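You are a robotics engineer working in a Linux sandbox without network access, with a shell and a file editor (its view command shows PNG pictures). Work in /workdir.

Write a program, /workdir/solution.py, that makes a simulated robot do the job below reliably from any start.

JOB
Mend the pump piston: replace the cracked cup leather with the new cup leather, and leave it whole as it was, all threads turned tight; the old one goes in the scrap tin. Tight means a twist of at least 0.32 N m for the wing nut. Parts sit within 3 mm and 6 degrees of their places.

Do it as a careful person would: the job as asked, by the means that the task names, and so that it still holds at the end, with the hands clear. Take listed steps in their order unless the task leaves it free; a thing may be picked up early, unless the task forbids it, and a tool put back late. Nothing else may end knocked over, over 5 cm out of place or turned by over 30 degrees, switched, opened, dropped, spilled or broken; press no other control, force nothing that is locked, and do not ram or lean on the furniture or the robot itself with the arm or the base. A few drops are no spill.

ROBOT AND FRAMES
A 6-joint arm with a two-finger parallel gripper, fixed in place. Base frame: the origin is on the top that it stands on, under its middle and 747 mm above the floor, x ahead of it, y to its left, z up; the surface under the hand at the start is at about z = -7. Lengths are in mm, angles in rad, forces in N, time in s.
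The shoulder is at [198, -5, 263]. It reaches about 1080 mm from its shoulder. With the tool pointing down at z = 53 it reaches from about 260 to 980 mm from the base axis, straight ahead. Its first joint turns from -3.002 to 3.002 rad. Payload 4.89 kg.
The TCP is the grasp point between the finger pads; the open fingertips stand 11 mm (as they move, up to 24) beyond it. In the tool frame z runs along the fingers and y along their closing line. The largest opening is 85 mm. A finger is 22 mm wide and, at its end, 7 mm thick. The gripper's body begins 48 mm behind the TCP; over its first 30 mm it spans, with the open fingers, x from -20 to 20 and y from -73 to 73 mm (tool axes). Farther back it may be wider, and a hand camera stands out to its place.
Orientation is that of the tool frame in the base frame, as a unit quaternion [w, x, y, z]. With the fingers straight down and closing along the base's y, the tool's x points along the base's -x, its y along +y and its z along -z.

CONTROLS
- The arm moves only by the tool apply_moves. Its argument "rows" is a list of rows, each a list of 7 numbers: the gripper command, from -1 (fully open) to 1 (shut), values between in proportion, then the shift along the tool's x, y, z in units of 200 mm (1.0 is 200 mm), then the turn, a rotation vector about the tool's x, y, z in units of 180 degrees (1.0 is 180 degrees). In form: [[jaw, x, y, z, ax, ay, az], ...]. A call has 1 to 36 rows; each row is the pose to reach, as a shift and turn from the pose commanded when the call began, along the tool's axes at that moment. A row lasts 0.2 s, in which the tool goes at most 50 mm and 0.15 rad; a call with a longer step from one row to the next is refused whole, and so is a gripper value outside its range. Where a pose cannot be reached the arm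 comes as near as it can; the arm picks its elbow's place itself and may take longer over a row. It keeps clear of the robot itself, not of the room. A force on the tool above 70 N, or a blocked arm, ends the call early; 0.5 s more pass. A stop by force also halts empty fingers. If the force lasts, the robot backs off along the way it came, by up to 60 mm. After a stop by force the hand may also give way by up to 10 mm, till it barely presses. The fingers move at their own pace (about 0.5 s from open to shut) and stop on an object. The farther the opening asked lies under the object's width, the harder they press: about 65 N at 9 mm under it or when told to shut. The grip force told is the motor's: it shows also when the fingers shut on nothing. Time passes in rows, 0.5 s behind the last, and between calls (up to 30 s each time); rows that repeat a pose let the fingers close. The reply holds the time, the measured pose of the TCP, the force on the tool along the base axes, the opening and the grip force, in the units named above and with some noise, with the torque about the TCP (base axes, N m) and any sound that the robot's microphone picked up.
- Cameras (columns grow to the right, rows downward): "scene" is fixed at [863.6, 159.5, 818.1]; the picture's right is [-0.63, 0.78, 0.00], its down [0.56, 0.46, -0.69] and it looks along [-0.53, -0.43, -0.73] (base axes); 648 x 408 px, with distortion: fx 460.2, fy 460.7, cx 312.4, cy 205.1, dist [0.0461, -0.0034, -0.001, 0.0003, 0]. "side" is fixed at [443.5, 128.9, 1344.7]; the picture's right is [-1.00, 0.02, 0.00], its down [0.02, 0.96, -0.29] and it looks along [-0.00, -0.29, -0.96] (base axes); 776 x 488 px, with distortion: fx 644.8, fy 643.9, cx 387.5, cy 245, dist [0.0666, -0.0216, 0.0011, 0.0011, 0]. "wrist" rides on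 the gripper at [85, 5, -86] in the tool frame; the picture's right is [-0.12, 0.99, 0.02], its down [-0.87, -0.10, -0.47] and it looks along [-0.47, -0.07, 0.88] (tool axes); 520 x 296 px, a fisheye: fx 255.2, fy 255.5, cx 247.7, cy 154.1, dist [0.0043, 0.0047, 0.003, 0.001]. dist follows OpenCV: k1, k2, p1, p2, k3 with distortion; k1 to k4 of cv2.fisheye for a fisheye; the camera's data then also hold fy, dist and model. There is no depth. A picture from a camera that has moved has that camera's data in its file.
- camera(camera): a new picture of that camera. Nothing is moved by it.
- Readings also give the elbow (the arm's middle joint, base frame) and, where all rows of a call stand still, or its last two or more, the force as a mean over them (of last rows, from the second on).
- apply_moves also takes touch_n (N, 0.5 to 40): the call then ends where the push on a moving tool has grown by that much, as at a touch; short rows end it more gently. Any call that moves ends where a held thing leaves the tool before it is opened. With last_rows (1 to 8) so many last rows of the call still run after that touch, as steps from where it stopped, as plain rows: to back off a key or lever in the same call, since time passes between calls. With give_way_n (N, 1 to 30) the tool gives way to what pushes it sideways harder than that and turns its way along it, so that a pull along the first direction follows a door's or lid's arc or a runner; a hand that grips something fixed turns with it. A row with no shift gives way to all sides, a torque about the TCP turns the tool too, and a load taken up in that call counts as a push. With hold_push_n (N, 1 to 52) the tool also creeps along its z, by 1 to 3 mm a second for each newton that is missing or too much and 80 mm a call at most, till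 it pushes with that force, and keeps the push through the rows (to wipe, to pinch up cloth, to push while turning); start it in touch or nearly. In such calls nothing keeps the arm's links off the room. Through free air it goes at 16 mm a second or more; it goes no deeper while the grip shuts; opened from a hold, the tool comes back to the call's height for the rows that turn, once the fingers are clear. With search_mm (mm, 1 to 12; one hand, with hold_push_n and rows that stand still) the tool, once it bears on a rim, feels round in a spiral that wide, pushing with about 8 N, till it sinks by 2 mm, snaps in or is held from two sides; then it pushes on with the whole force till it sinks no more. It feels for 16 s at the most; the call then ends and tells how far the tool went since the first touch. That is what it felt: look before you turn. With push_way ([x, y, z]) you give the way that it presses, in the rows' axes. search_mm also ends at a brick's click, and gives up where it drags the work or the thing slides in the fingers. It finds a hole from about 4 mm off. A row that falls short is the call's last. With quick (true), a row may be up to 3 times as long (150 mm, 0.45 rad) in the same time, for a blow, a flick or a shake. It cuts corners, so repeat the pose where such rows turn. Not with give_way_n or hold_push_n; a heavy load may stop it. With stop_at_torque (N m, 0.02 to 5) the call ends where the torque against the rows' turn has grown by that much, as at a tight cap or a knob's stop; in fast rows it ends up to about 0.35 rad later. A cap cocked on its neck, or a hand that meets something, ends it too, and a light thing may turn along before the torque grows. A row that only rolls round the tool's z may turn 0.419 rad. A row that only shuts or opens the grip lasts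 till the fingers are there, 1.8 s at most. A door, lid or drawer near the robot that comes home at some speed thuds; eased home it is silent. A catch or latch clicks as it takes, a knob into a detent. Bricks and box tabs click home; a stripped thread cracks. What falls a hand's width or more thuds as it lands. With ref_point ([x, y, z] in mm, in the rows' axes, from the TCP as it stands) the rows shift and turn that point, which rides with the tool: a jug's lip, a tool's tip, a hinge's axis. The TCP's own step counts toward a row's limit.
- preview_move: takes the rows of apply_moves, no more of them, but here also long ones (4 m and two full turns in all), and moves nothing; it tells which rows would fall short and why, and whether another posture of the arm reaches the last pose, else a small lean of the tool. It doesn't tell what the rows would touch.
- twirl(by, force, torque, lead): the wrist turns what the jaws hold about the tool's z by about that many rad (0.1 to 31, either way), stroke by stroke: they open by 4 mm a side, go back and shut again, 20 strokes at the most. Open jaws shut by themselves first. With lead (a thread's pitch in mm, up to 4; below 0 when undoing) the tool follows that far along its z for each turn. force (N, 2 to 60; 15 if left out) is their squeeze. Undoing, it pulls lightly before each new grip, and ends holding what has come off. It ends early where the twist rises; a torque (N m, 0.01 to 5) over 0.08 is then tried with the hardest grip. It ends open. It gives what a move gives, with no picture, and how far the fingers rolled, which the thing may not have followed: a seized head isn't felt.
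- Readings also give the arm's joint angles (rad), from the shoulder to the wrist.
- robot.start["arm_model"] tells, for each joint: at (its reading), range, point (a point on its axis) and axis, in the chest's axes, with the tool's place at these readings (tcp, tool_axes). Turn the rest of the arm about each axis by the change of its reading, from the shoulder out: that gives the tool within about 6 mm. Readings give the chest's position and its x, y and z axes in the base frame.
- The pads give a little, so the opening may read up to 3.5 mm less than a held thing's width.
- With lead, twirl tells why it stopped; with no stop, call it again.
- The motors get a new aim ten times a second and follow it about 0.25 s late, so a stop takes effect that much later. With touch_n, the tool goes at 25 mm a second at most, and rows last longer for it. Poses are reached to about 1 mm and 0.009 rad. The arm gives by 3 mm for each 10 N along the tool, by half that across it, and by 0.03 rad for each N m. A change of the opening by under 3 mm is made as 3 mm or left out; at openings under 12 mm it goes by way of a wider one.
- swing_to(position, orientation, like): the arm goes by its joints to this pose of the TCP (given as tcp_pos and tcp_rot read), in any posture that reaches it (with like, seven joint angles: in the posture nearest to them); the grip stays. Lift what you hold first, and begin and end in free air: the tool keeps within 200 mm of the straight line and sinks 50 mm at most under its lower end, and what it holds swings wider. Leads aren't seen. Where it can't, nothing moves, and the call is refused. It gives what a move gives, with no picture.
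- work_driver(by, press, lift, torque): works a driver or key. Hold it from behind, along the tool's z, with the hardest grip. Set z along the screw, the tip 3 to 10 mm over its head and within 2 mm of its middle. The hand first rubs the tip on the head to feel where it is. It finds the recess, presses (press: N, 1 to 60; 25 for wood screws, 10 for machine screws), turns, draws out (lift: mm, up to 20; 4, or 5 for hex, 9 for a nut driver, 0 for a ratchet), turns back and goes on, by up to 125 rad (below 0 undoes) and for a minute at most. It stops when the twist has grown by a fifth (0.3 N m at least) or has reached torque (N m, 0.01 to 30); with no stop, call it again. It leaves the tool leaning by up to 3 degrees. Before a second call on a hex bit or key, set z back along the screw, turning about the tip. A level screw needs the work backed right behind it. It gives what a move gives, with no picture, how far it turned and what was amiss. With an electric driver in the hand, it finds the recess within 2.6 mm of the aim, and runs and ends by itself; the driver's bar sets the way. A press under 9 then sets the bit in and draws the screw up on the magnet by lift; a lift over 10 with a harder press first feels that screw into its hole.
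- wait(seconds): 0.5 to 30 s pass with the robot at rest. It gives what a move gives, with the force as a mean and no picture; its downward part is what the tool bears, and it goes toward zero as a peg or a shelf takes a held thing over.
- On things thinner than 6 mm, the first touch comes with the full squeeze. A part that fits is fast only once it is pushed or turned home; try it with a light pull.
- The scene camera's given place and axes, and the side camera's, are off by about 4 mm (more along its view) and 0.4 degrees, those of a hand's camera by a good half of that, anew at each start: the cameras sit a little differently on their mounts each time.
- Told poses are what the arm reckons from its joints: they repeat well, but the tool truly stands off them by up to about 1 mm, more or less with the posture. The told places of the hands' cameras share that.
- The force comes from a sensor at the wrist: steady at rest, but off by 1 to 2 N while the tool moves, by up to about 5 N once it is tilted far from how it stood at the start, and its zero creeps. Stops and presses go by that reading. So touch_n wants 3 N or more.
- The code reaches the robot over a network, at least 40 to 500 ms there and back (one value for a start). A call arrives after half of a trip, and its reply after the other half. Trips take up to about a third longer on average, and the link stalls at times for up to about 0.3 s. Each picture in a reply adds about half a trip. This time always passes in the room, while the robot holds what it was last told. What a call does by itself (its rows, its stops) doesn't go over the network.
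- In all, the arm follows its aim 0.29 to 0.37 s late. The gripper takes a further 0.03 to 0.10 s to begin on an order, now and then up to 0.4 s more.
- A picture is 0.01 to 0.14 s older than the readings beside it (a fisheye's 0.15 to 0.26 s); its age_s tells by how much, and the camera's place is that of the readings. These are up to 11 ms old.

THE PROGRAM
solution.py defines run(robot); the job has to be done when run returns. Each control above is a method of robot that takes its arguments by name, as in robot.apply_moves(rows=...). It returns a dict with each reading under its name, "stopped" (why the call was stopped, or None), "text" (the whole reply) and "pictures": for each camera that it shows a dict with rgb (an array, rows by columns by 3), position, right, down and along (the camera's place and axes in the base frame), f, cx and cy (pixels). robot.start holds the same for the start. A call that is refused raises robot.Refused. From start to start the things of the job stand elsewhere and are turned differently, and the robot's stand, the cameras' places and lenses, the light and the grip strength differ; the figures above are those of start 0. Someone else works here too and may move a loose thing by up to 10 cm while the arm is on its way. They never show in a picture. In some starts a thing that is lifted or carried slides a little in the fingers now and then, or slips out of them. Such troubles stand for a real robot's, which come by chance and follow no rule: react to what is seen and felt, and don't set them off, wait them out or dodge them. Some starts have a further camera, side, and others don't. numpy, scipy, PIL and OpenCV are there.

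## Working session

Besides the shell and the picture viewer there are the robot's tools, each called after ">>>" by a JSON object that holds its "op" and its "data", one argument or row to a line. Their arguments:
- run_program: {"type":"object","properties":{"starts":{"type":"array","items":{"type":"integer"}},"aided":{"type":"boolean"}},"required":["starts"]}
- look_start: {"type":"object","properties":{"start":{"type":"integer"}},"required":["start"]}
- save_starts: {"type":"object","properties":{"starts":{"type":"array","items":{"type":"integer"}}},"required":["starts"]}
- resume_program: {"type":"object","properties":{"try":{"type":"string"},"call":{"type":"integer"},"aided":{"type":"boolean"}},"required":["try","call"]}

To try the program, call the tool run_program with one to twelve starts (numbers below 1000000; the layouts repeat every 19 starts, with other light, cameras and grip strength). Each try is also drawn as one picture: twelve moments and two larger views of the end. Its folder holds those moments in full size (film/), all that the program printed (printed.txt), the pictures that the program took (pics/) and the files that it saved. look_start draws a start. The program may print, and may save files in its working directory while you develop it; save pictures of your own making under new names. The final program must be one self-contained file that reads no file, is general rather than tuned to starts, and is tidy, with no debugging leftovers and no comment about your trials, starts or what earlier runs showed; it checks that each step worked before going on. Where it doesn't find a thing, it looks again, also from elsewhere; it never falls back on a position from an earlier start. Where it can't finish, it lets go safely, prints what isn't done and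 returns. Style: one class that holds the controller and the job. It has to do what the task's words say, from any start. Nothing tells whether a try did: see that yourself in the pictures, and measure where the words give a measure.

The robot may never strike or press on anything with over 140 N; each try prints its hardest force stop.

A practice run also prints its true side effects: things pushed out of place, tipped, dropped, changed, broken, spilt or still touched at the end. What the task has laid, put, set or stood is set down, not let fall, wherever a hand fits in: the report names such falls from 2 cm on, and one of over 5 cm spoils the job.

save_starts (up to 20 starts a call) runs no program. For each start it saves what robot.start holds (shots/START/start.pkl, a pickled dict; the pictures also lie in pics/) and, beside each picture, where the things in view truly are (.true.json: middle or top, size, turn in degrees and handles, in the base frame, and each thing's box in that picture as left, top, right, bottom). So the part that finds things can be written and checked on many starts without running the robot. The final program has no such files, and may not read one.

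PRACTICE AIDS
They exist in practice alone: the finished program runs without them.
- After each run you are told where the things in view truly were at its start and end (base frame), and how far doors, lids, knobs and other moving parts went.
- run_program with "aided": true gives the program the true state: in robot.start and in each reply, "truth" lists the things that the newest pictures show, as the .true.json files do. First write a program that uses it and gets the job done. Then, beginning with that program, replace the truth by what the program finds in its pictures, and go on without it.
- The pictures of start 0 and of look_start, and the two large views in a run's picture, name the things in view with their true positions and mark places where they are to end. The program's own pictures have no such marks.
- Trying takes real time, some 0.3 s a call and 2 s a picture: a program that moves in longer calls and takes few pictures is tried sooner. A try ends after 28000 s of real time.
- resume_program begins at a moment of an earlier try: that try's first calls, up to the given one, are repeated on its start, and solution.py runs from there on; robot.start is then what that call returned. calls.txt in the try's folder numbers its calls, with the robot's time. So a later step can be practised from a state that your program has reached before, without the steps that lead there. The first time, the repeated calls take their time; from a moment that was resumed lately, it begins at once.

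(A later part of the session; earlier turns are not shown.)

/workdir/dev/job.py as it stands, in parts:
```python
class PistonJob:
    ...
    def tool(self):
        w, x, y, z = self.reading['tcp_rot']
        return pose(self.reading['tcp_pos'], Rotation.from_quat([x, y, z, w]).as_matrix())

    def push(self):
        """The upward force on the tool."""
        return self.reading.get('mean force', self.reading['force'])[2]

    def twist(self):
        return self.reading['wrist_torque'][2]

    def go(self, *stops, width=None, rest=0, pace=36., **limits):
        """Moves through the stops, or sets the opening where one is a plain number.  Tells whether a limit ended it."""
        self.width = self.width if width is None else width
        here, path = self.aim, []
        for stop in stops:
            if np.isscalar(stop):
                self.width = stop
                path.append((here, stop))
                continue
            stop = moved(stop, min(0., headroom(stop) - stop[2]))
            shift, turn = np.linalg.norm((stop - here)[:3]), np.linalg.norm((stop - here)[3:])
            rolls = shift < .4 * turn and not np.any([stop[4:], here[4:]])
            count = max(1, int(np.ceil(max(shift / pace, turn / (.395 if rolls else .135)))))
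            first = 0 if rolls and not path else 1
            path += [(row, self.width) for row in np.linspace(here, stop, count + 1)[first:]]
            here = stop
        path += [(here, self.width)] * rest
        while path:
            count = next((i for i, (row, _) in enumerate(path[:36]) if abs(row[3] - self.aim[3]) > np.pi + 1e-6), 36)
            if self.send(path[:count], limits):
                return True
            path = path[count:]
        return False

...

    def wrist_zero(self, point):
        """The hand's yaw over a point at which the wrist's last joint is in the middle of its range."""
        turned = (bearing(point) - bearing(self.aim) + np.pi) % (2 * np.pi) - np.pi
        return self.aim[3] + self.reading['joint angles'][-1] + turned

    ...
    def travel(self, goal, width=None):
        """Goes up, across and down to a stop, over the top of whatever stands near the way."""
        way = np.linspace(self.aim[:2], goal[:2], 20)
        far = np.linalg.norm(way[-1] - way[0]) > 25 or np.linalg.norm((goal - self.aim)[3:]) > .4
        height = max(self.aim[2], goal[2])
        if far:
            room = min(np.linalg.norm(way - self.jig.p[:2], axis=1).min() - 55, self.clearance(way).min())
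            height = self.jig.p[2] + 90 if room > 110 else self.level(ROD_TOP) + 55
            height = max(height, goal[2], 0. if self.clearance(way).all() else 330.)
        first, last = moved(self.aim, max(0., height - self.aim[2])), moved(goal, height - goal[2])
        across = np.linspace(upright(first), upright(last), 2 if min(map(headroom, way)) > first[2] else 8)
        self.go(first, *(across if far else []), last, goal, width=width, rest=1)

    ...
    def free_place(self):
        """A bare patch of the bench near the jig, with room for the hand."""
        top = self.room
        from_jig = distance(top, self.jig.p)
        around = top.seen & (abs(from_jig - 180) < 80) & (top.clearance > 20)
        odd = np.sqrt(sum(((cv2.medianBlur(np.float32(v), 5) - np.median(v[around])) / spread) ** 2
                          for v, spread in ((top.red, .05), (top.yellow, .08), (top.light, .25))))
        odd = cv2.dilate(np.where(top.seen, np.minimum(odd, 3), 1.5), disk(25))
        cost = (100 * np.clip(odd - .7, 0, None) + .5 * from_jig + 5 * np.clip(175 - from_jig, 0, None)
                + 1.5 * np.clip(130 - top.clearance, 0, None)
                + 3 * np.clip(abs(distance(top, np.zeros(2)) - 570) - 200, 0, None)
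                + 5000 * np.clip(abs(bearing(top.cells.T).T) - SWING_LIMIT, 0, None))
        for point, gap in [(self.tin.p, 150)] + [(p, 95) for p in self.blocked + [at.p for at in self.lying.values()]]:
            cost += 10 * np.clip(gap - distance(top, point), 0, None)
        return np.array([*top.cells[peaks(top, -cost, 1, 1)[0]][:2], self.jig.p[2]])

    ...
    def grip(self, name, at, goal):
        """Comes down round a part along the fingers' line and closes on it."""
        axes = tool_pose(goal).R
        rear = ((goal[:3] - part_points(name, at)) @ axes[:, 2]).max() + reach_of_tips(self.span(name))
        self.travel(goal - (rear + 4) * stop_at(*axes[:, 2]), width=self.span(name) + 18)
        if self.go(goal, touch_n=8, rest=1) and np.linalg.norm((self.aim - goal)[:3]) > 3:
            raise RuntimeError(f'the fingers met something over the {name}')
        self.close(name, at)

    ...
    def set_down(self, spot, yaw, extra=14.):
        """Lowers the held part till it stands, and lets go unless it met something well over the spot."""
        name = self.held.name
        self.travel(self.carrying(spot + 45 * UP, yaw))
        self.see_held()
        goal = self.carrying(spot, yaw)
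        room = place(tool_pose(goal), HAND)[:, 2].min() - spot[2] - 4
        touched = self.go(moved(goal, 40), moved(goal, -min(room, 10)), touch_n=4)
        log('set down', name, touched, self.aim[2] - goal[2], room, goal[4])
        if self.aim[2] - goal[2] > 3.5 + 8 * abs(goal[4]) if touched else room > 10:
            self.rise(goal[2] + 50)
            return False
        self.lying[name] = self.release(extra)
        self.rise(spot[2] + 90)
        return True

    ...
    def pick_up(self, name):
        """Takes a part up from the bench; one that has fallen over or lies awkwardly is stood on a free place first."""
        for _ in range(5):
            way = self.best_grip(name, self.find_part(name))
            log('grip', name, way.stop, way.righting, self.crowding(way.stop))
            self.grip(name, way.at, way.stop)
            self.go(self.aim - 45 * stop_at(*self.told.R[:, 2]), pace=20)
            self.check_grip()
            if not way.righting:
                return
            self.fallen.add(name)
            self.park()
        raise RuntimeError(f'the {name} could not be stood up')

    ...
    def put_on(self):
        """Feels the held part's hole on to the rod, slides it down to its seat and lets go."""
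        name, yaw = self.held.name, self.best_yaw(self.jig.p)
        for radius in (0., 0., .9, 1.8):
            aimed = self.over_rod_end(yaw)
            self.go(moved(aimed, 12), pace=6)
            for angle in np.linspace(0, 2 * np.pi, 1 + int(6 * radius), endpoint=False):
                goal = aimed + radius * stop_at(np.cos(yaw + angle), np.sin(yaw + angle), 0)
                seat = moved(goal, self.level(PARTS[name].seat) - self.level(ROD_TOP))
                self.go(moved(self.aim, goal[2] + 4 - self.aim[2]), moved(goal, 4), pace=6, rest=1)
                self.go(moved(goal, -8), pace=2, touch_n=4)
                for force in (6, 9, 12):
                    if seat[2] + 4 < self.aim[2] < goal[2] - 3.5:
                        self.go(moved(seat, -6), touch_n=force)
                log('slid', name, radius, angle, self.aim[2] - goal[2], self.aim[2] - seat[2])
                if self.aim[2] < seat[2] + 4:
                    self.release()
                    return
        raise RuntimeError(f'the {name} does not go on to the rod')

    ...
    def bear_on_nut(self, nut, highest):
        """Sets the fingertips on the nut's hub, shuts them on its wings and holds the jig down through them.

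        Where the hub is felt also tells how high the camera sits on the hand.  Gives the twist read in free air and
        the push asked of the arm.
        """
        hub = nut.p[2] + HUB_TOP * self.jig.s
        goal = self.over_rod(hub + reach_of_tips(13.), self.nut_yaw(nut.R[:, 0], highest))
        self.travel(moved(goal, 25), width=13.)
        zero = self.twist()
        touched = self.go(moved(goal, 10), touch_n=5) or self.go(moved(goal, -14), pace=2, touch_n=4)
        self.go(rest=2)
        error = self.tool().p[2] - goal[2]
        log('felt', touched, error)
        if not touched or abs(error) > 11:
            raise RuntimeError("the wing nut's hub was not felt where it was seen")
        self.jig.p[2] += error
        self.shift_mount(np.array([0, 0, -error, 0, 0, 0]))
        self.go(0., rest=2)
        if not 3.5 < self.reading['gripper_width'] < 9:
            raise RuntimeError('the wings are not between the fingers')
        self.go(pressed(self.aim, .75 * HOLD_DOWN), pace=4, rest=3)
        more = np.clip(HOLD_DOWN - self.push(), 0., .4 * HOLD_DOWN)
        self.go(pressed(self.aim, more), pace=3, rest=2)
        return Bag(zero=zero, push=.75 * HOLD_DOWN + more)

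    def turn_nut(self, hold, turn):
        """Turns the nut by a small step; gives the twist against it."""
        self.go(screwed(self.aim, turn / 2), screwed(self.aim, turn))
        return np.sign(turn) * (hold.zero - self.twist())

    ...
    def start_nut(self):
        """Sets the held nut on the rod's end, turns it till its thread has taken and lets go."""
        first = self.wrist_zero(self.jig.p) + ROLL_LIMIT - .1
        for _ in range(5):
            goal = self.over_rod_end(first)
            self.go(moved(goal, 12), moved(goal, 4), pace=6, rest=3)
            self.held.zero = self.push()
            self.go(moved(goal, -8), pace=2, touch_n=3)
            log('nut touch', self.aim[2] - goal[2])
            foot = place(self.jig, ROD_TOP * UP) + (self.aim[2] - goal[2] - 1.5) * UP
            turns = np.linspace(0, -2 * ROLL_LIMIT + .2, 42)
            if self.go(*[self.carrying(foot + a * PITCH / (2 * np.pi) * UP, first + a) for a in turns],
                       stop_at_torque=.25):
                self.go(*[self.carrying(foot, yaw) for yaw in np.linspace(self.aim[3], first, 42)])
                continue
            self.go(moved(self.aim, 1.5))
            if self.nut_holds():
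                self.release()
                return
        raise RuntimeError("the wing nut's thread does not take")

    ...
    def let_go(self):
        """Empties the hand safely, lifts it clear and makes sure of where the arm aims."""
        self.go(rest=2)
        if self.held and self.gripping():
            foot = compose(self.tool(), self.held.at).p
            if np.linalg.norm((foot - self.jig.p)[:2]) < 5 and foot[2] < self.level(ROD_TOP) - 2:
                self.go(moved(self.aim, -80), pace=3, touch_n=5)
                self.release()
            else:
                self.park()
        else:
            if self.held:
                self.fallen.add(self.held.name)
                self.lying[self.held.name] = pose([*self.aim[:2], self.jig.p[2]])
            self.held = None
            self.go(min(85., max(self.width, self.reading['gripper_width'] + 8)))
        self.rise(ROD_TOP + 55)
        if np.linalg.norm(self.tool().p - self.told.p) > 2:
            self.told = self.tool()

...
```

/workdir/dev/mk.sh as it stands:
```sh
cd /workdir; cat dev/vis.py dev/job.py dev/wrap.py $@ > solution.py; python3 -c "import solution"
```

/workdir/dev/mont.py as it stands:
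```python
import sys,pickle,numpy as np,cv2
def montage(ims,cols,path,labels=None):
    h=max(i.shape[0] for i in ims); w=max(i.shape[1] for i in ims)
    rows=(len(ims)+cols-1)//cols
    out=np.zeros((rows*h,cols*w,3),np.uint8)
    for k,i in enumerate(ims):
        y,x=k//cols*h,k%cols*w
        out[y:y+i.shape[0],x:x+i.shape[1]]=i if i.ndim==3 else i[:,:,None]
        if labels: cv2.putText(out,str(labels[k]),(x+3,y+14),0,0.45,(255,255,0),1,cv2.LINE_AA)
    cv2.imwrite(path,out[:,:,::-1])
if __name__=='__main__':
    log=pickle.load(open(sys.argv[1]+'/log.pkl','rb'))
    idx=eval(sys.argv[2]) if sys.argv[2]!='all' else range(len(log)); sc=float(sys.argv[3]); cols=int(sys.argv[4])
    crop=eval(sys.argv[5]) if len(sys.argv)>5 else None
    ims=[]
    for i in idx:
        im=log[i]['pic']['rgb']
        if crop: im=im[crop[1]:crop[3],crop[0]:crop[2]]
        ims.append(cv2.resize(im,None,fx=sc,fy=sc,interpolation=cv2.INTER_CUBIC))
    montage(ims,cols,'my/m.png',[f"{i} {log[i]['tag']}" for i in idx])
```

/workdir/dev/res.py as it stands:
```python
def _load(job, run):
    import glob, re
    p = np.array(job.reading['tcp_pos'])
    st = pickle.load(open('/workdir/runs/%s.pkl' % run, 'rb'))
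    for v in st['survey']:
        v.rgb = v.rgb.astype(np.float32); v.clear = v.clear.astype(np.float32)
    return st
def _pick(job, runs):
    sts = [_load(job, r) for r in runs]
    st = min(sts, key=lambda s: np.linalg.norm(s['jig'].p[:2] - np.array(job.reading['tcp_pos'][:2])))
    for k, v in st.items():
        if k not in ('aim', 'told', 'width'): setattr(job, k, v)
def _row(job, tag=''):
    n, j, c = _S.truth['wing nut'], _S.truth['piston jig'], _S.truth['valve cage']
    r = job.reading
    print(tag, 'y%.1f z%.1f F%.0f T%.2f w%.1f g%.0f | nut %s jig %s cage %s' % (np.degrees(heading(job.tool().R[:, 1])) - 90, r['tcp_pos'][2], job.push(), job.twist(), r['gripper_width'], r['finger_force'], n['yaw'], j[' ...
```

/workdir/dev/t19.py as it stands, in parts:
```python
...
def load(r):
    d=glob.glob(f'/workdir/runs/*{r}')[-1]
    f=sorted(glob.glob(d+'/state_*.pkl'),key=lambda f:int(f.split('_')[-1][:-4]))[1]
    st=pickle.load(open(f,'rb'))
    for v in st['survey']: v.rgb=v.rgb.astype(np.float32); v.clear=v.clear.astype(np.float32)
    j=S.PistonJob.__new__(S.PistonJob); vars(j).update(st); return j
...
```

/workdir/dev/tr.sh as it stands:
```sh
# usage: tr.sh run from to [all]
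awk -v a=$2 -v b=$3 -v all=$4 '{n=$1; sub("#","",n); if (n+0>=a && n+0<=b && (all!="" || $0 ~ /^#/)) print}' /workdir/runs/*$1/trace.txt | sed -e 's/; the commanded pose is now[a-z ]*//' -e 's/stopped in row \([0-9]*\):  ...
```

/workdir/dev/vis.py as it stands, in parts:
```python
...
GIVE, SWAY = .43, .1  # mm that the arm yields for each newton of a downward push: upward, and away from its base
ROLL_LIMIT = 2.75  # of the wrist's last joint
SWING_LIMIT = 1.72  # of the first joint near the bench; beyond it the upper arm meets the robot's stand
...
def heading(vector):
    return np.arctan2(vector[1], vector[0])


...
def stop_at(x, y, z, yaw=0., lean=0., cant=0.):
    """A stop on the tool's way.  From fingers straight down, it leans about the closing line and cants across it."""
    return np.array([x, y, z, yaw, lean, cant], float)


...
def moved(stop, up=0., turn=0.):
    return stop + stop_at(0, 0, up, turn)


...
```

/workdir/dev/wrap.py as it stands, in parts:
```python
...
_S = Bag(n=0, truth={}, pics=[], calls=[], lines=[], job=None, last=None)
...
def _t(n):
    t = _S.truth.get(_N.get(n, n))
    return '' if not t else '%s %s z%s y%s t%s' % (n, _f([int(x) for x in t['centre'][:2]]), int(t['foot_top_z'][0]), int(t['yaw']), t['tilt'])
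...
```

```bash
cd /workdir && cat > dev/x12.py <<'EOF'
def _dev(job):
    job.width = 0.
    hold, twists = Bag(zero=0.), [0.]
    print('T0', job.twist(), job.reading['force'], job.reading.get('mean force'), job.reading['tcp_pos'])
    for k in range(5):
        try:
            twists.append(job.turn_nut(hold, -.06))
        except RuntimeError as e:
            print(e, job.reading['force']); break
        j, n = _S.truth['piston jig'], _S.truth['wing nut']
        print(k, 'T%.2f F%.0f g%.0f w%.1f hand %.1f nut %.1f jig %.1f' % (twists[-1], job.push(), job.reading['finger_force'], job.reading['gripper_width'], np.degrees(heading(job.tool().R[:, 1])), n['yaw'], j['yaw']), n['foot_top_z'], np.round(job.reading['force'], 1), np.round(job.reading['wrist_torque'], 2))
EOF
sh dev/mk.sh dev/res.py dev/x12.py; sh dev/tr.sh 033_start104 296 300 all | tail -6;  sh dev/tr.sh 033_start106 340 346 all | tail -8
```

```text
   296 t581 wrench r5 p[498.6 -217.8 168.5] y-166.7 j2.17 F[-0.61 2.23 53.3] T[0.09 0.49 0.03] w5.5 g74  
   297 t583 wrench r5 p[498.6 -217.8 168.5] y-179.7 j2.40 F[-1.12 1.70 53.5] T[0.18 0.41 0.01] w5.5 g75  
   298 t585 wrench r5 p[498.6 -217.7 168.4] y-191.9 j2.62 F[-1.99 1.96 53.8] T[0.18 0.22 0.00] w5.5 g75  
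   299 t588 leave_nut r8 p[497.9 -217.4 168.6] y-192.4 j2.62 F[-1.00 1.00 5.20] T[0.00 0.04 0.00] w14.0 g0 stopped in row 8: the force on the tool pas
#299 TROUBLE stopped in row 8: the force on the tool passed its limit at 120 N (the readings are from after the stop)| wing nut [499 -218] z131 y174 t
   300 t589 let_go r2 p[498.5 -218.1 169.5] y-192.5 j2.62 F[-0.04 -0.30 -0.25] T[0.01 -0.01 0.00] w14.0 g0  
#340 felt True -0.25 | piston jig [410 -277] z-8 y-45 t0 | wing nut [410 -277] z132 y151 t0
   341 t666 bear_on_nut r3 p[410.5 -276.9 169.9] y-29.7 j-0.46 F[0.19 1.26 1.09] T[0.38 0.43 0.05] w5.5 g54  
   342 t668 bear_on_nut r8 p[410.5 -276.7 169.7] y-29.8 j-0.45 F[2.02 1.46 52.2] T[0.31 0.35 0.06] w5.5 g54  
   343 t670 wrench r5 p[410.4 -276.8 169.6] y-42.5 j-0.23 F[1.14 2.11 55.0] T[0.22 0.24 0.02] w5.5 g54  
   344 t672 wrench r5 p[410.3 -276.9 169.5] y-54.6 j-0.02 F[1.03 1.88 55.0] T[0.21 0.19 0.14] w5.5 g54  
   345 t673 wrench r5 p[410.3 -276.9 169.7] y-56.6 j0.01 F[0.70 -0.80 2.70] T[0.28 0.25 0.05] w5.5 g54 stopped in row 3: the force on the tool passed 
#345 TROUBLE stopped in row 3: the force on the tool passed its limit at 73 N (the readings are from after the stop)| wing nut [410 -277] z132 y123 t0
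   346 t674 let_go r2 p[410.3 -277.0 169.7] y-56.6 j0.01 F[-0.10 0.30 0.00] T[-0.61 -0.37 0.03] w5.5 g54  
```

>>> {"op": "resume_program", "data": {
  "try": "059_start1024",
  "call": 355,
  "aided": true
}}

```text
start 1024: the program ran to its end; ended at 718 s after 3 calls; force stops 1, the hardest at 70 N; side effects: pp nut is still touched; picture: runs/061_start1024/film.png
truly, at the start (base frame, mm): piston jig middle [533.0, -278.0, 73.0], turned -150.0 degrees; piston plate middle [533.0, -278.0, 76.0], turned -150.0 degrees; cup leather middle [725.0, -230.0, 12.0], turned -89.0 degrees; brass spreader middle [533.0, -278.0, 98.0], turned -150.0 degrees; valve cage middle [533.0, -278.0, 125.0], turned -150.0 degrees; wing nut middle [533.0, -278.0, 152.0], turned -150.0 degrees; cracked cup leather middle [533.0, -278.0, 89.0], turned -150.0 degrees; scrap tin top [320.0, -301.0, -1.0], turned -176.0 degrees; spares board middle [700.0, -167.0, 0.0], turned 158.0 degrees; scrap tin middle [320.0, -301.0, 10.0], turned -176.0 degrees
truly, at the end (base frame, mm): piston jig middle [534.0, -279.0, 73.0], turned -151.0 degrees; piston plate middle [534.0, -279.0, 76.0], turned -149.0 degrees; cup leather middle [534.0, -279.0, 89.0], turned -89.0 degrees; brass spreader middle [533.0, -279.0, 97.0], turned 152.0 degrees; valve cage middle [533.0, -279.0, 125.0], turned -119.0 degrees; wing nut middle [534.0, -279.0, 152.0], turned -130.0 degrees; cracked cup leather middle [321.0, -303.0, 7.0], turned -117.0 degrees; scrap tin top [320.0, -301.0, -1.0], turned -176.0 degrees; spares board middle [700.0, -167.0, 0.0], turned 159.0 degrees; scrap tin middle [320.0, -301.0, 10.0], turned -176.0 degrees; frog game leaflet middle [802.0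, -559.0, 136.0], turned -177.0 degrees; pump piston leaflet middle [207.0, -558.0, 136.0], turned -174.0 degrees
T0 -0.03 [-2.6, 0.0, 54.1] [-2.28, 0.46, 53.92] [534.6, -278.7, 177.3]
0 T0.07 F54 g43 w6.1 hand 147.5 nut -122.0 jig -150.0 [139.0, 165.0] [-0.6 -1.8 53.5] [ 0.16 -0.13  0.07]
1 T0.06 F53 g44 w6.1 hand 144.1 nut -126.0 jig -150.0 [139.0, 165.0] [-0.1 -2.3 53.3] [ 0.23 -0.02  0.06]
stopped in row 3: the force on the tool passed its limit at 70 N (the readings are from after the stop); the commanded pose is now the measured one [-1.0, 0.1, 2.2]
```

```bash
cd /workdir && cat > dev/x12.py <<'EOF'
import re
def _dev(job):
    job.width = 27.
    top = job.aim.copy()
    for pace in (36, 2, 1):
        out = []
        for k in range(8):
            try:
                job.go(moved(top, -37 + .3 * k), rest=1)
                job.go(moved(top, -54), touch_n=4, pace=pace)
            except RuntimeError as e:
                out.append('!')
            out.append(re.search(r'(\d+\.?\d*) N', job.reading['stopped']).group(1) + '(%.0f)' % job.push())
        print(pace, *out)
    print(job.reading['text'])
EOF
sh dev/mk.sh dev/res.py dev/x12.py
```

```text
(no output)
```

>>> {"op": "resume_program", "data": {
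  "try": "060_start1020",
  "call": 216,
  "aided": true
}}

```text
start 1020: the program ran to its end; ended at 497 s after 2 calls; force stops 0; side effects: pp cage is still touched; picture: runs/062_start1020/film.png
truly, at the start (base frame, mm): piston jig middle [501.0, -296.0, 76.0], turned -134.0 degrees; piston plate middle [501.0, -296.0, 80.0], turned -134.0 degrees; cup leather middle [679.0, -173.0, 15.0], turned 43.0 degrees; brass spreader middle [501.0, -296.0, 101.0], turned -134.0 degrees; valve cage middle [501.0, -296.0, 129.0], turned -134.0 degrees; wing nut middle [501.0, -296.0, 156.0], turned -134.0 degrees; cracked cup leather middle [501.0, -296.0, 93.0], turned -134.0 degrees; scrap tin top [317.0, -227.0, 3.0], turned -141.0 degrees; pump piston leaflet middle [304.0, -592.0, 132.0], turned -172.0 degrees; scrap tin middle [317.0, -227.0, 15.0], turned -141.0 degrees
truly, at the end (base frame, mm): piston jig middle [500.0, -295.0, 76.0], turned -134.0 degrees; piston plate middle [500.0, -295.0, 80.0], turned -134.0 degrees; cup leather middle [688.0, -181.0, 15.0], turned 46.0 degrees; brass spreader middle [500.0, -295.0, 101.0], turned -134.0 degrees; valve cage middle [401.0, -100.0, 13.0], turned -134.0 degrees; wing nut middle [592.0, -116.0, 11.0], turned -103.0 degrees; cracked cup leather middle [500.0, -295.0, 93.0], turned -134.0 degrees; scrap tin top [317.0, -227.0, 3.0], turned -141.0 degrees; scrap tin middle [317.0, -227.0, 15.0], turned -141.0 degrees; spares board middle [696.0, -208.0, 3.0], turned 156.0 degrees
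Traceback (most recent call last):
  File "solution.py", line 1471, in run
    _dev(_S.job)
    ~~~~^^^^^^^^
  File "solution.py", line 1508, in _dev
    out.append(re.search(r'(\d+\.?\d*) N', job.reading['stopped']).group(1) + '(%.0f)' % job.push())
               ^^^^^^^^^^^^^^^^^^^^^^^^^^^^^^^^^^^^^^^^^^^^^^^^^^^^^^^^^
AttributeError: 'NoneType' object has no attribute 'group'
```

```bash
cd /workdir && cat runs/062_start1020/trace.txt | head -3; cat > dev/x12.py <<'EOF'
import re
def _dev(job):
    job.width = 27.
    top = job.aim.copy()
    for pace in (36, 2, 1):
        out = []
        for k in range(8):
            try:
                job.go(moved(top, -37 + .3 * k + 20 * (pace > 5)), rest=1)
                job.go(moved(top, -54), touch_n=4, pace=pace)
            except RuntimeError as e:
                out.append('!')
            out.append(re.search(r'(\d+\.?\d*) N', job.reading['stopped'] or '0 N').group(1) + '(%.0f)' % job.push())
        print(pace, *out)
    print(job.reading['text'])
EOF
sh dev/mk.sh dev/res.py dev/x12.py
```

```text
   1 t496 _dev r3 p[400.7 -100.8 38.1] y-103.1 j1.12 F[-1.00 0.30 -0.90] T[-0.04 -0.15 0.02] w37.1 g81  
   2 t497 _dev r1 p[400.6 -100.2 29.3] y-103.1 j1.13 F[-1.20 0.00 -1.10] T[-0.01 -0.18 0.00] w37.1 g80 stopped in row 1: the force on the tool changed by 
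Traceback (most recent call last):
```

>>> {"op": "resume_program", "data": {
  "try": "060_start1020",
  "call": 216,
  "aided": true
}}

```text
start 1020: the program ran to its end; ended at 498 s after 2 calls; force stops 0; side effects: pp cage is still touched; picture: runs/063_start1020/film.png
truly, at the start (base frame, mm): piston jig middle [501.0, -296.0, 76.0], turned -134.0 degrees; piston plate middle [501.0, -296.0, 80.0], turned -134.0 degrees; cup leather middle [679.0, -173.0, 15.0], turned 43.0 degrees; brass spreader middle [501.0, -296.0, 101.0], turned -134.0 degrees; valve cage middle [501.0, -296.0, 129.0], turned -134.0 degrees; wing nut middle [501.0, -296.0, 156.0], turned -134.0 degrees; cracked cup leather middle [501.0, -296.0, 93.0], turned -134.0 degrees; scrap tin top [317.0, -227.0, 3.0], turned -141.0 degrees; pump piston leaflet middle [304.0, -592.0, 132.0], turned -172.0 degrees; scrap tin middle [317.0, -227.0, 15.0], turned -141.0 degrees
truly, at the end (base frame, mm): piston jig middle [500.0, -295.0, 76.0], turned -134.0 degrees; piston plate middle [500.0, -295.0, 80.0], turned -134.0 degrees; cup leather middle [688.0, -181.0, 15.0], turned 46.0 degrees; brass spreader middle [500.0, -295.0, 101.0], turned -134.0 degrees; valve cage middle [401.0, -100.0, 13.0], turned -134.0 degrees; wing nut middle [592.0, -116.0, 11.0], turned -103.0 degrees; cracked cup leather middle [500.0, -295.0, 93.0], turned -134.0 degrees; scrap tin top [317.0, -227.0, 3.0], turned -141.0 degrees; scrap tin middle [317.0, -227.0, 15.0], turned -141.0 degrees; spares board middle [696.0, -208.0, 3.0], turned 156.0 degrees
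Traceback (most recent call last):
  File "solution.py", line 1471, in run
    _dev(_S.job)
    ~~~~^^^^^^^^
  File "solution.py", line 1508, in _dev
    out.append(re.search(r'(\d+\.?\d*) N', job.reading['stopped'] or '0 N').group(1) + '(%.0f)' % job.push())
               ^^^^^^^^^^^^^^^^^^^^^^^^^^^^^^^^^^^^^^^^^^^^^^^^^^^^^^^^^^^^^^^^^^
AttributeError: 'NoneType' object has no attribute 'group'
```

```bash
cd /workdir && cat > dev/x12.py <<'EOF'
import re
def _dev(job):
    job.width = 27.
    top = job.aim.copy()
    for pace in (36, 2, 1):
        out = []
        for k in range(20):
            try:
                job.go(moved(top, -39 + .23 * k + 20 * (pace > 5)), rest=1)
                job.go(moved(top, -54), touch_n=4, pace=pace)
            except RuntimeError as e:
                out.append('!' + re.search(r'(\d+\.?\d*) N', str(e)).group(1))
            out.append('%.0f' % job.push())
        print(pace, *out)
    print(job.reading['text'])
EOF
sh dev/mk.sh dev/res.py dev/x12.py
```

```text
(no output)
```

>>> {"op": "resume_program", "data": {
  "try": "060_start1020",
  "call": 216,
  "aided": true
}}

```text
start 1020: the program ran to its end; ended at 721 s after 118 calls; force stops 18, the hardest at 129 N; side effects: pp cage is still touched; picture: runs/064_start1020/film.png
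truly, at the start (base frame, mm): piston jig middle [501.0, -296.0, 76.0], turned -134.0 degrees; piston plate middle [501.0, -296.0, 80.0], turned -134.0 degrees; cup leather middle [679.0, -173.0, 15.0], turned 43.0 degrees; brass spreader middle [501.0, -296.0, 101.0], turned -134.0 degrees; valve cage middle [501.0, -296.0, 129.0], turned -134.0 degrees; wing nut middle [501.0, -296.0, 156.0], turned -134.0 degrees; cracked cup leather middle [501.0, -296.0, 93.0], turned -134.0 degrees; scrap tin top [317.0, -227.0, 3.0], turned -141.0 degrees; pump piston leaflet middle [304.0, -592.0, 132.0], turned -172.0 degrees; scrap tin middle [317.0, -227.0, 15.0], turned -141.0 degrees
truly, at the end (base frame, mm): piston jig middle [500.0, -295.0, 76.0], turned -134.0 degrees; piston plate middle [500.0, -295.0, 80.0], turned -134.0 degrees; cup leather middle [688.0, -181.0, 15.0], turned 46.0 degrees; brass spreader middle [500.0, -295.0, 101.0], turned -134.0 degrees; valve cage middle [401.0, -100.0, 13.0], turned -134.0 degrees; wing nut middle [592.0, -116.0, 11.0], turned -103.0 degrees; cracked cup leather middle [500.0, -295.0, 93.0], turned -134.0 degrees; scrap tin top [317.0, -227.0, 3.0], turned -141.0 degrees; scrap tin middle [317.0, -227.0, 15.0], turned -141.0 degrees; spares board middle [696.0, -208.0, 3.0], turned 156.0 degrees
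36 0 -1 !70 -2 -1 !86 -0 !86 -1 -1 !70 -1 -2 0 -1 !79 -1 !74 1 23 -2 !129 -1 !70 1 0 !70 -0 !100 3
2 !90 6 0 0 8 -0 30 !70 -2 0 -1 !70 -1 1 0 !70 0 !70 -1 !82 -1 -1 0 -0 0 !70 -2
1 !70 -1 -1 0 -0 -0 0 -1 0 -0 -1 0 0 -1 0 5 0 0 -1 -0 -0
time_s: 720.9
tcp_pos: [400.9, -100.2, 25.1]
tcp_rot: [0.0, 0.783, 0.622, -0.001]
force: [0.0, 0.3, -0.3]
wrist_torque: [-0.06, -0.06, 0.0]
gripper_width: 37.1
finger_force: 80.2
joint angles: [-0.67, 0.401, 0.0, 2.578, 2.979, 1.574, 1.127]
elbow: [195.2, -98.0, 654.0]
joints allow a turn about the tool's z of: [1.92, -4.189]
chest position: [-0.1, -0.1, 263.1]
chest axes: [[1.0, 0.0, 0.0], [0.0, 1.0, 0.0], [0.0, 0.0, 1.0]]
stops so far: 18, the hardest at 129 N
stopped in row 18: the force on the tool changed by as much as was asked; the commanded pose now lies on the row's line, as far along as the tool got
```

```bash
cd /workdir && grep -h "set down" runs/0[3-6]*/trace.txt | awk '{for(i=1;i<=NF;i++) if($i=="True"){print $4, $(i+1), $(i+3)}}' | python3 -c "
import sys,collections,numpy as np
d=collections.defaultdict(list)
for l in sys.stdin:
    a=l.split()
    try: d[a[0], abs(float(a[2]))>.01].append(float(a[1]))
    except: pass
for k,v in d.items(): print(k,len(v),np.percentile(v,[0,5,50,95,100]).round(1))"
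grep -h " slid " runs/0[3-6]*/trace.txt | sed 's/ |.*//' | awk '{print $3, $NF}' | python3 -c "
import sys,collections,numpy as np
d=collections.defaultdict(list)
for l in sys.stdin:
    a=l.split()
    if float(a[1])<8: d[a[0]].append(float(a[1]))
for k,v in d.items(): print(k,len(v),np.percentile(v,[0,5,50,95,100]).round(1))"
cat > dev/x13.py <<'EOF'
PACE = 36
def _dev(job):
    job.width = 27.
    top = job.aim.copy(); print(top.round(1), job.reading['finger_force'])
    try:
        job.go(moved(top, 10), top + stop_at(43, 170, 10), top + stop_at(43, 170, -120), pace=PACE)
    except RuntimeError as e:
        print(e)
    for k in range(5):
        print(job.reading['time_s'], job.reading['tcp_pos'], _t('valve cage'))
        job.robot.camera(camera='scene'); job.go(rest=1)
EOF
sh dev/mk.sh dev/res.py dev/x13.py
```

```text
('wing', False) 38 [-2.3 -1.4  0.2  2.2 35.1]
('valve', False) 36 [-3.6 -2.2 -0.8  1.2 21.7]
('spreader', False) 32 [-2.8 -1.9 -0.8  0.7  1.7]
('old', False) 38 [-5.7 -5.2 -2.   0.3  0.7]
('wing', True) 5 [-0.4 -0.4 -0.2  2.5  2.9]
('valve', True) 4 [-0.2  0.3  3.8  9.7 10.6]
('old', True) 1 [2.1 2.1 2.1 2.1 2.1]
('new', True) 1 [-1.7 -1.7 -1.7 -1.7 -1.7]
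('spreader', True) 1 [0.5 0.5 0.5 0.5 0.5]
new 29 [-6.  -2.9 -1.2 -0.6 -0.6]
spreader 29 [-1.4 -0.9 -0.4  0.4  0.7]
valve 29 [-1.1 -1.1 -0.7 -0.1  0. ]
```

>>> {"op": "resume_program", "data": {
  "try": "059_start1023",
  "call": 124,
  "aided": true
}}

```text
start 1023: the program ran to its end; ended at 258 s after 11 calls; force stops 0; side effects: pp cage on the floor; picture: runs/065_start1023/film.png
truly, at the start (base frame, mm): piston jig middle [486.0, -176.0, 71.0], turned 179.0 degrees; piston plate middle [486.0, -176.0, 74.0], turned 179.0 degrees; cup leather middle [780.0, -326.0, 8.0], turned 16.0 degrees; brass spreader middle [486.0, -176.0, 96.0], turned 179.0 degrees; valve cage middle [486.0, -176.0, 123.0], turned 179.0 degrees; wing nut middle [486.0, -176.0, 151.0], turned 179.0 degrees; cracked cup leather middle [486.0, -176.0, 87.0], turned 179.0 degrees; scrap tin top [255.0, -306.0, -3.0], turned -175.0 degrees; spares board middle [733.0, -266.0, -3.0], turned 172.0 degrees
truly, at the end (base frame, mm): piston jig middle [485.0, -176.0, 71.0], turned 179.0 degrees; piston plate middle [485.0, -176.0, 74.0], turned 179.0 degrees; cup leather middle [780.0, -326.0, 8.0], turned 16.0 degrees; brass spreader middle [485.0, -176.0, 96.0], turned 179.0 degrees; valve cage middle [634.0, 367.0, -729.0], turned 166.0 degrees; wing nut middle [600.0, -311.0, 5.0], turned -66.0 degrees; cracked cup leather middle [485.0, -176.0, 87.0], turned 179.0 degrees; scrap tin top [255.0, -306.0, -3.0], turned -175.0 degrees
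[530.6  -5.3 172.6  -0.6   0.    0. ] 0.0
252.8 [573.6, 164.7, 52.6] valve cage [634 367] z-749 y166 t90
253.9 [573.6, 164.8, 52.3] valve cage [634 367] z-749 y166 t90
255.0 [573.6, 164.8, 52.3] valve cage [634 367] z-749 y166 t90
256.1 [573.6, 164.8, 52.3] valve cage [634 367] z-749 y166 t90
257.3 [573.6, 164.8, 52.3] valve cage [634 367] z-749 y166 t90
```

```bash
cd /workdir && cat > dev/t24.py <<'EOF'
import glob,pickle,sys,numpy as np,cv2
sys.path[:0]=['/workdir','/workdir/dev']
import solution as S
from mont import montage
ims=[];lab=[]
for d in sorted(glob.glob('runs/050*')+glob.glob('runs/060*')+glob.glob('runs/043_start112')):
    fs=sorted(glob.glob(d+'/state_*.pkl'),key=lambda f:int(f.split('_')[-1][:-4]))
    for f in fs:
        st=pickle.load(open(f,'rb'))
        if st['stack']==['old leather']: break
    top=st['room']
    im=np.stack([np.clip(np.exp(top.light),0,255)]*3,-1).astype(np.uint8)
    im[...,2]=(im[...,2]*np.exp(-np.clip(top.warmth,0,2))).astype(np.uint8)
    im[(top.clearance>0)&(top.clearance<8)]=(0,255,0)
    im=cv2.resize(im,None,fx=1.5,fy=1.5)
    px=lambda p: tuple(int(v) for v in (np.array(p[:2])-top.cells[0,0,:2])/top.step*1.5)
    for n,a in st['lying'].items():
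        cv2.circle(im,px(a.p),6,(255,0,0),1); cv2.putText(im,n[0],px(a.p),0,.6,(0,255,255),1)
    cv2.circle(im,px([0,0]),20,(255,0,255),2)
    ims.append(im);lab.append(d[5:])
montage(ims,4,'my/m.png',lab)
EOF
python3 dev/t24.py
```

```text
(no output)
```

View /workdir/my/m.png

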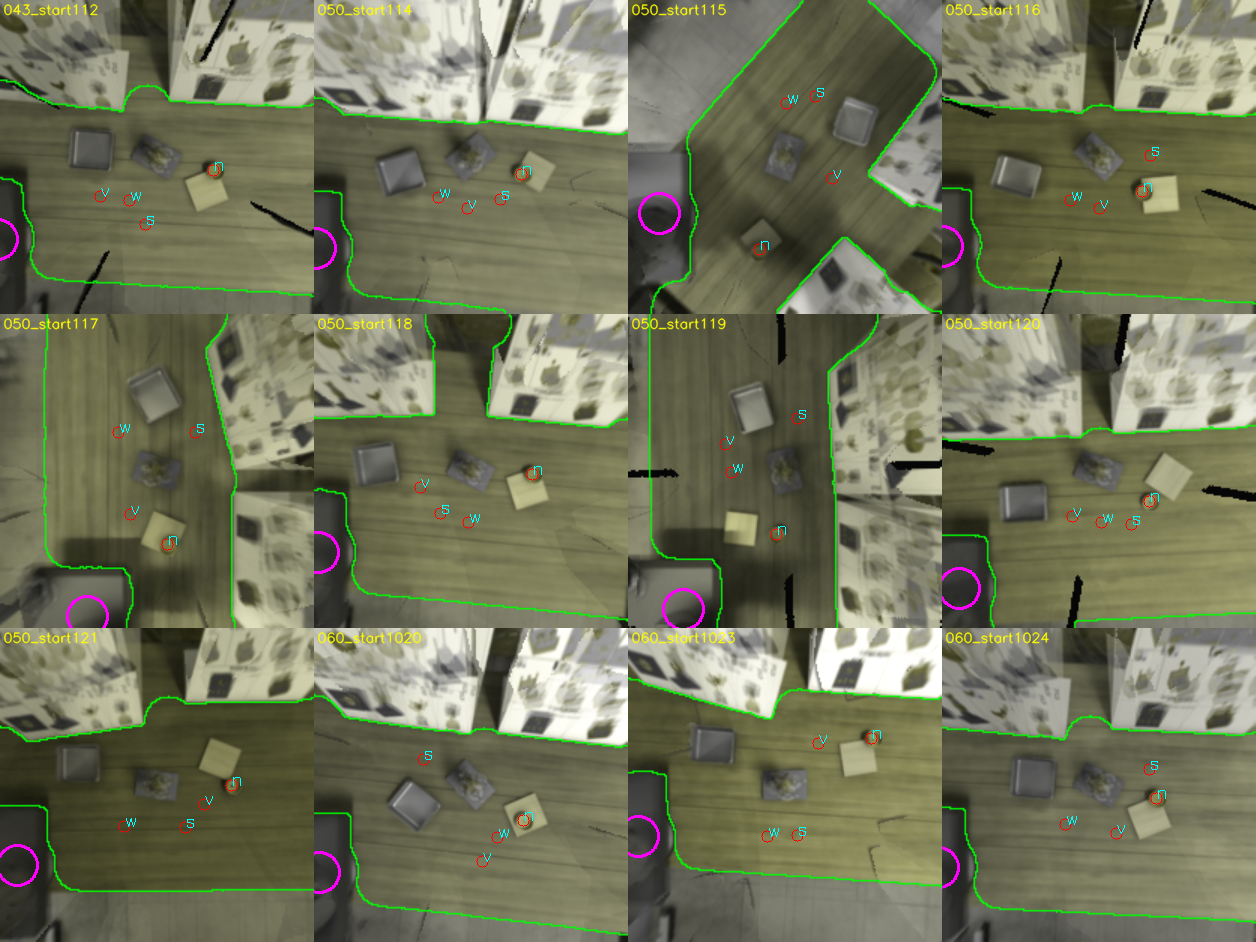

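```bash
cd /workdir && sed -i 's/^PACE = .*/PACE = 12/; s/range(5)/range(3)/' dev/x13.py && sh dev/mk.sh dev/res.py dev/x13.py
```

```text
(no output)
```

>>> {"op": "resume_program", "data": {
  "try": "059_start1023",
  "call": 123,
  "aided": true
}}

```text
start 1023: the program ran to its end; ended at 256 s after 7 calls; force stops 0; side effects: none; picture: runs/066_start1023/film.png
truly, at the start (base frame, mm): piston jig middle [486.0, -176.0, 71.0], turned 179.0 degrees; piston plate middle [486.0, -176.0, 74.0], turned 179.0 degrees; cup leather middle [780.0, -326.0, 8.0], turned 16.0 degrees; brass spreader middle [486.0, -176.0, 96.0], turned 179.0 degrees; valve cage middle [486.0, -176.0, 123.0], turned 179.0 degrees; wing nut middle [486.0, -176.0, 151.0], turned 179.0 degrees; cracked cup leather middle [486.0, -176.0, 87.0], turned 179.0 degrees; scrap tin top [255.0, -306.0, -3.0], turned -175.0 degrees; spares board middle [733.0, -266.0, -3.0], turned 172.0 degrees
truly, at the end (base frame, mm): piston jig middle [485.0, -176.0, 71.0], turned 179.0 degrees; piston plate middle [485.0, -176.0, 74.0], turned 179.0 degrees; cup leather middle [780.0, -326.0, 8.0], turned 16.0 degrees; brass spreader middle [485.0, -176.0, 96.0], turned 179.0 degrees; valve cage middle [515.0, 47.0, 11.0], turned -165.0 degrees; wing nut middle [600.0, -311.0, 5.0], turned -66.0 degrees; cracked cup leather middle [485.0, -176.0, 87.0], turned 179.0 degrees; scrap tin top [255.0, -306.0, -3.0], turned -175.0 degrees; spares board middle [733.0, -266.0, -3.0], turned 172.0 degrees; scrap tin middle [255.0, -306.0, 8.0], turned -175.0 degrees
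[ 485.4 -175.2  194.4   -1.7    0.     0. ] 75.4
stopped in row 25: the held thing left the tool; the commanded pose is now the measured one
252.6 [528.8, -5.8, 101.7] valve cage [515 47] z-8 y-165 t90
253.7 [528.5, -5.7, 101.3] valve cage [515 47] z-8 y-165 t90
254.9 [528.5, -5.7, 101.3] valve cage [515 47] z-8 y-165 t90
```

```bash
cd /workdir && sed -n 122,235p dev/vis.py; python3 - <<'EOF'
import json,glob
f=sorted(glob.glob('shots/0/pics/*.true.json')+glob.glob('shots/0/*.true.json'))[0]
d=json.load(open(f))
for t in (d['things'] if isinstance(d,dict) else d):
    if t['name'] in('valve cage','brass spreader'): print(t)
EOF
```

```text
def ring(bore, radius, low, high, lit=(0, 0), taper=0.):
    """An upright tube.  Each row of its edges holds a point, the edge's direction and its lighter side (0: either).

    lit tells whether the top face is known to be lighter than what lies inside it, and than what lies outside it.
    taper is how much both radii shrink for each mm down from the top.
    """
    def at_height(r, z):
        return r - taper * (high - z)

    def edge(r, a, z, way, side=0):
        return (at_height(r, z) * np.cos(a), at_height(r, z) * np.sin(a), z, *way, side)

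    def holds(q):
        r, z = np.hypot(q[..., 0], q[..., 1]), q[..., 2]
        return (r > at_height(bore, z) + .1) & (r < at_height(radius, z) - .1) & (z > low + .1) & (z < high - .1)

    def flanks(eye):
        spread = np.arccos(min(1., radius / np.hypot(*eye[:2])))
        return [edge(radius, heading(eye) + way * spread, z, UP)
                for way in (-1, 1) for z in np.arange(low + 2, high - 1, 3.) if spread]

    edges = [edge(r, a, z, (-np.sin(a), np.cos(a), 0), side * (z == high))
             for r, side in ((bore, lit[0]), (radius, -lit[1])) if r
             for a in np.linspace(0, 2 * np.pi, int(14 + 1.5 * r), endpoint=False) for z in (low, high)]
    return Bag(edges=np.array(edges), holds=holds, flanks=flanks)


def prism(face, sweep):
    """A convex face swept along a vector, in the same form as a ring."""
    near = np.array(face, float)
    far = near + sweep
    edges = []
    for a, b in [*zip(near, np.roll(near, 1, 0)), *zip(far, np.roll(far, 1, 0)), *zip(near, far)]:
        length = np.linalg.norm(b - a)
        edges += [(*p, *(b - a) / length, 0) for p in np.linspace(a, b, int(1.5 * np.sqrt(length)) + 2)[1:-1]]
    planes = np.unique(ConvexHull(np.vstack([near, far])).equations.round(6), axis=0)
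    return Bag(edges=np.array(edges), holds=lambda q: (q @ planes[:, :3].T + planes[:, 3] < -.1).all(-1),
               flanks=lambda eye: [])


def slab(length, width, low, high):
    return prism([(i * length / 2, j * width / 2, low) for i, j in ((1, 1), (-1, 1), (-1, -1), (1, -1))],
                 (high - low) * UP)


@lru_cache(None)
def part_shape(name, z=0.):
    """A part of the piston with its foot at height z."""
    if name == NUT:
        wing = (8, 0), (24, 14.5), (24, 26), (17, 26), (8, 13)
        return [ring(5.4, 10.4, z, z + 13.4),
                *(prism([(side * x, -3, z + h) for x, h in wing], (0, 6, 0)) for side in (-1, 1))]
    part = PARTS[name]
    if part.soft:
        return [ring(5.5, 25.8, z, z + 4), ring(25.8, part.radius, z, z + 16.3, [name == 'new leather'] * 2, .09)]
    bore, height = (5.4, 25.) if name == 'spreader' else (6.6, 30.)
    return [ring(bore, part.radius, z, z + height, (1, 0))]


def part_points(name, at):
    return place(at, np.vstack([solid.edges[:, :3] for solid in part_shape(name)]))


def middle(name, at):
    return place(at, PARTS[name].height / 2 * UP)


def turned_over(name, at):
    """The pose of a part that fills the same room the other way up."""
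    return pose(place(at, PARTS[name].height * UP), at.R @ rot([np.pi, 0, 0]), at.s)


def jig_shape(names=()):
    """The jig with its rod and piston plate, and these parts on the rod."""
    shape = [slab(149, 98.5, 0, 12), slab(48, 39, 12, 57), ring(0, 24, 79, 89), ring(0, 4.5, 89, ROD_TOP)]
    return shape + [solid for name in names for solid in part_shape(name, PARTS[name].seat)]


def hidden(shape, points, eye):
    """Which points the shape hides from the eye, all in the shape's frame."""
    rays = eye - points
    rays /= np.linalg.norm(rays, axis=1, keepdims=True)
    along = points[:, None] + rays[:, None] * np.r_[.6, 1.2, 2:30:1.5, 30:170:4.][:, None]
    return np.any([solid.holds(along).any(1) for solid in shape], axis=0)


def outline(view, shape, at):
    """The edges of a shape that the camera sees, in the shape's frame."""
    eye = (view.pos - at.p) @ at.R / at.s
    edges = np.vstack([solid.edges for solid in shape] + [edge for solid in shape for edge in solid.flanks(eye)])
    return edges[~hidden(shape, edges[:, :3], eye)]


# ---------------------------------------------------------------- pictures

def make_view(picture):
    return Bag(rgb=picture['rgb'].astype(np.float32), pos=np.array(picture['position'], float),
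               axes=np.array([picture['right'], picture['down'], picture['along']], float),
               f=np.array([picture['f'], picture.get('fy', picture['f'])]), c=np.array([picture['cx'], picture['cy']]),
               dist=np.array(picture.get('dist', np.zeros(5))), fisheye=picture.get('model') == 'fisheye',
               clear=np.ones(picture['rgb'].shape[:2], np.float32), slopes={})


def remount(view, change):
    """The view with its camera shifted and turned on the hand."""
    shift, turn = view.tool.R @ change[:3], rot(view.tool.R @ change[3:])
    return Bag(**{**vars(view), 'pos': view.pos + shift, 'axes': view.axes @ turn.T})


def project(view, points):
    x, y, z = np.moveaxis((points - view.pos) @ view.axes.T, -1, 0)
    if view.fisheye:
        r = np.hypot(x, y) + 1e-9
{'name': 'brass spreader', 'centre': [516.0, -309.0, 95.0], 'size': [45.0, 45.0, 25.0], 'yaw': 141.0, 'tilt': 0, 'foot_top_z': [82.0, 108.0], 'box': [227, 239, 252, 259]}
{'name': 'valve cage', 'centre': [516.0, -309.0, 122.0], 'size': [37.0, 37.0, 29.0], 'yaw': 141.0, 'tilt': 0, 'foot_top_z': [107.0, 137.0], 'box': [227, 233, 248, 253]}
```

```bash
cd /workdir && cp dev/job.py dev/job_v4.py && cp dev/vis.py dev/vis_v4.py && python3 - <<'EOF'
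p='dev/job.py'; s=open(p).read()
def sub(a,b,n=1):
    global s
    assert s.count(a)==n,(a,s.count(a))
    s=s.replace(a,b)
sub('''    def go(self, *stops, width=None, rest=0, pace=36., **limits):''','''    def go(self, *stops, width=None, rest=0, pace=BRISK, **limits):''')
sub('''    def wrist_zero(self, point):''','''    def feel_down(self, goal, over, under, force):
        """Comes down, at a creep from so far over a stop to so far under it; tells whether it touched something."""
        return self.go(*[moved(goal, up) for up in np.r_[over:-under:-CREEP, -under]], touch_n=force)

    def wrist_zero(self, point):''')
sub('''        self.go(first, *(across if far else []), last, goal, width=width, rest=1)''',
    '''        self.go(first, *(across if far else []), last, goal, width=width, rest=1, pace=GENTLE if self.held else BRISK)''')
sub('''+ 1.5 * np.clip(130 - top.clearance, 0, None)''','''+ np.clip(230 - top.clearance, 0, None) ** 2 / 200''')
sub('''        if self.go(goal, touch_n=8, rest=1) and''','''        if self.go(goal, pace=2 * CREEP, touch_n=8, rest=1) and''')
sub('''        touched = self.go(moved(goal, 40), moved(goal, -min(room, 10)), touch_n=4)
''','''        doubt = 3.5 + 8 * abs(goal[4])
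        self.go(moved(goal, 35), pace=6)
        touched = self.feel_down(goal, doubt + 2.5, min(room, 10), 4)
''')
sub('''> 3.5 + 8 * abs(goal[4]) if touched''','''> doubt if touched''')
sub('''self.told.R[:, 2]), pace=20)''','''self.told.R[:, 2]), pace=GENTLE)''')
sub('''                self.go(moved(goal, -8), pace=2, touch_n=4)''','''                self.feel_down(goal, 3, 8, 4)''')
sub('''self.go(moved(seat, -6), touch_n=force)''','''self.feel_down(seat, 4, 6, force)''')
sub('''        touched = self.go(moved(goal, 10), touch_n=5) or self.go(moved(goal, -14), pace=2, touch_n=4)''',
    '''        touched = self.feel_down(goal, 13, 14, 4)''')
sub('''            self.go(moved(goal, -8), pace=2, touch_n=3)''','''            self.feel_down(goal, 3, 8, 3)''')
sub('''pace=3, touch_n=5)''','''pace=CREEP, touch_n=5)''')
open(p,'w').write(s)
p='dev/vis.py'; s=open(p).read()
sub('''ROLL_LIMIT = 2.75''','''BRISK, GENTLE, CREEP = 36., 14., 1.  # mm a row: with the hand empty, carrying a part, and about to touch
ROLL_LIMIT = 2.75''')
open(p,'w').write(s)
EOF
sh dev/mk.sh; grep -h "nut touch" runs/0[56]*/trace.txt | awk '{printf "%s ", $4}'; echo; grep -h " felt " runs/0[56]*/trace.txt | awk '{printf "%s ", $4}'
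```

```text
True True True True True True True True -3.44 -1.51 -2.80 
2.33 0.11 0.61 -0.66 0.25 -1.40 0.67 -0.62 -0.12 0.48 0.15 0.34 -0.08 -1.26 -0.35 0.41 -0.14 0.53 -1.13 0.17 0.19 -0.42 0.45 1.47 -0.05 -0.01 0.38 -2.74 0.28 0.43 -0.41 0.04 -0.01 0.32 -0.32 -0.01 6.78 -0.42 -0.25 5.89 -4.31 0.86 -0.15 7.10 -0.43 0.23 -2.04 -0.01 0.02 0.03 
```

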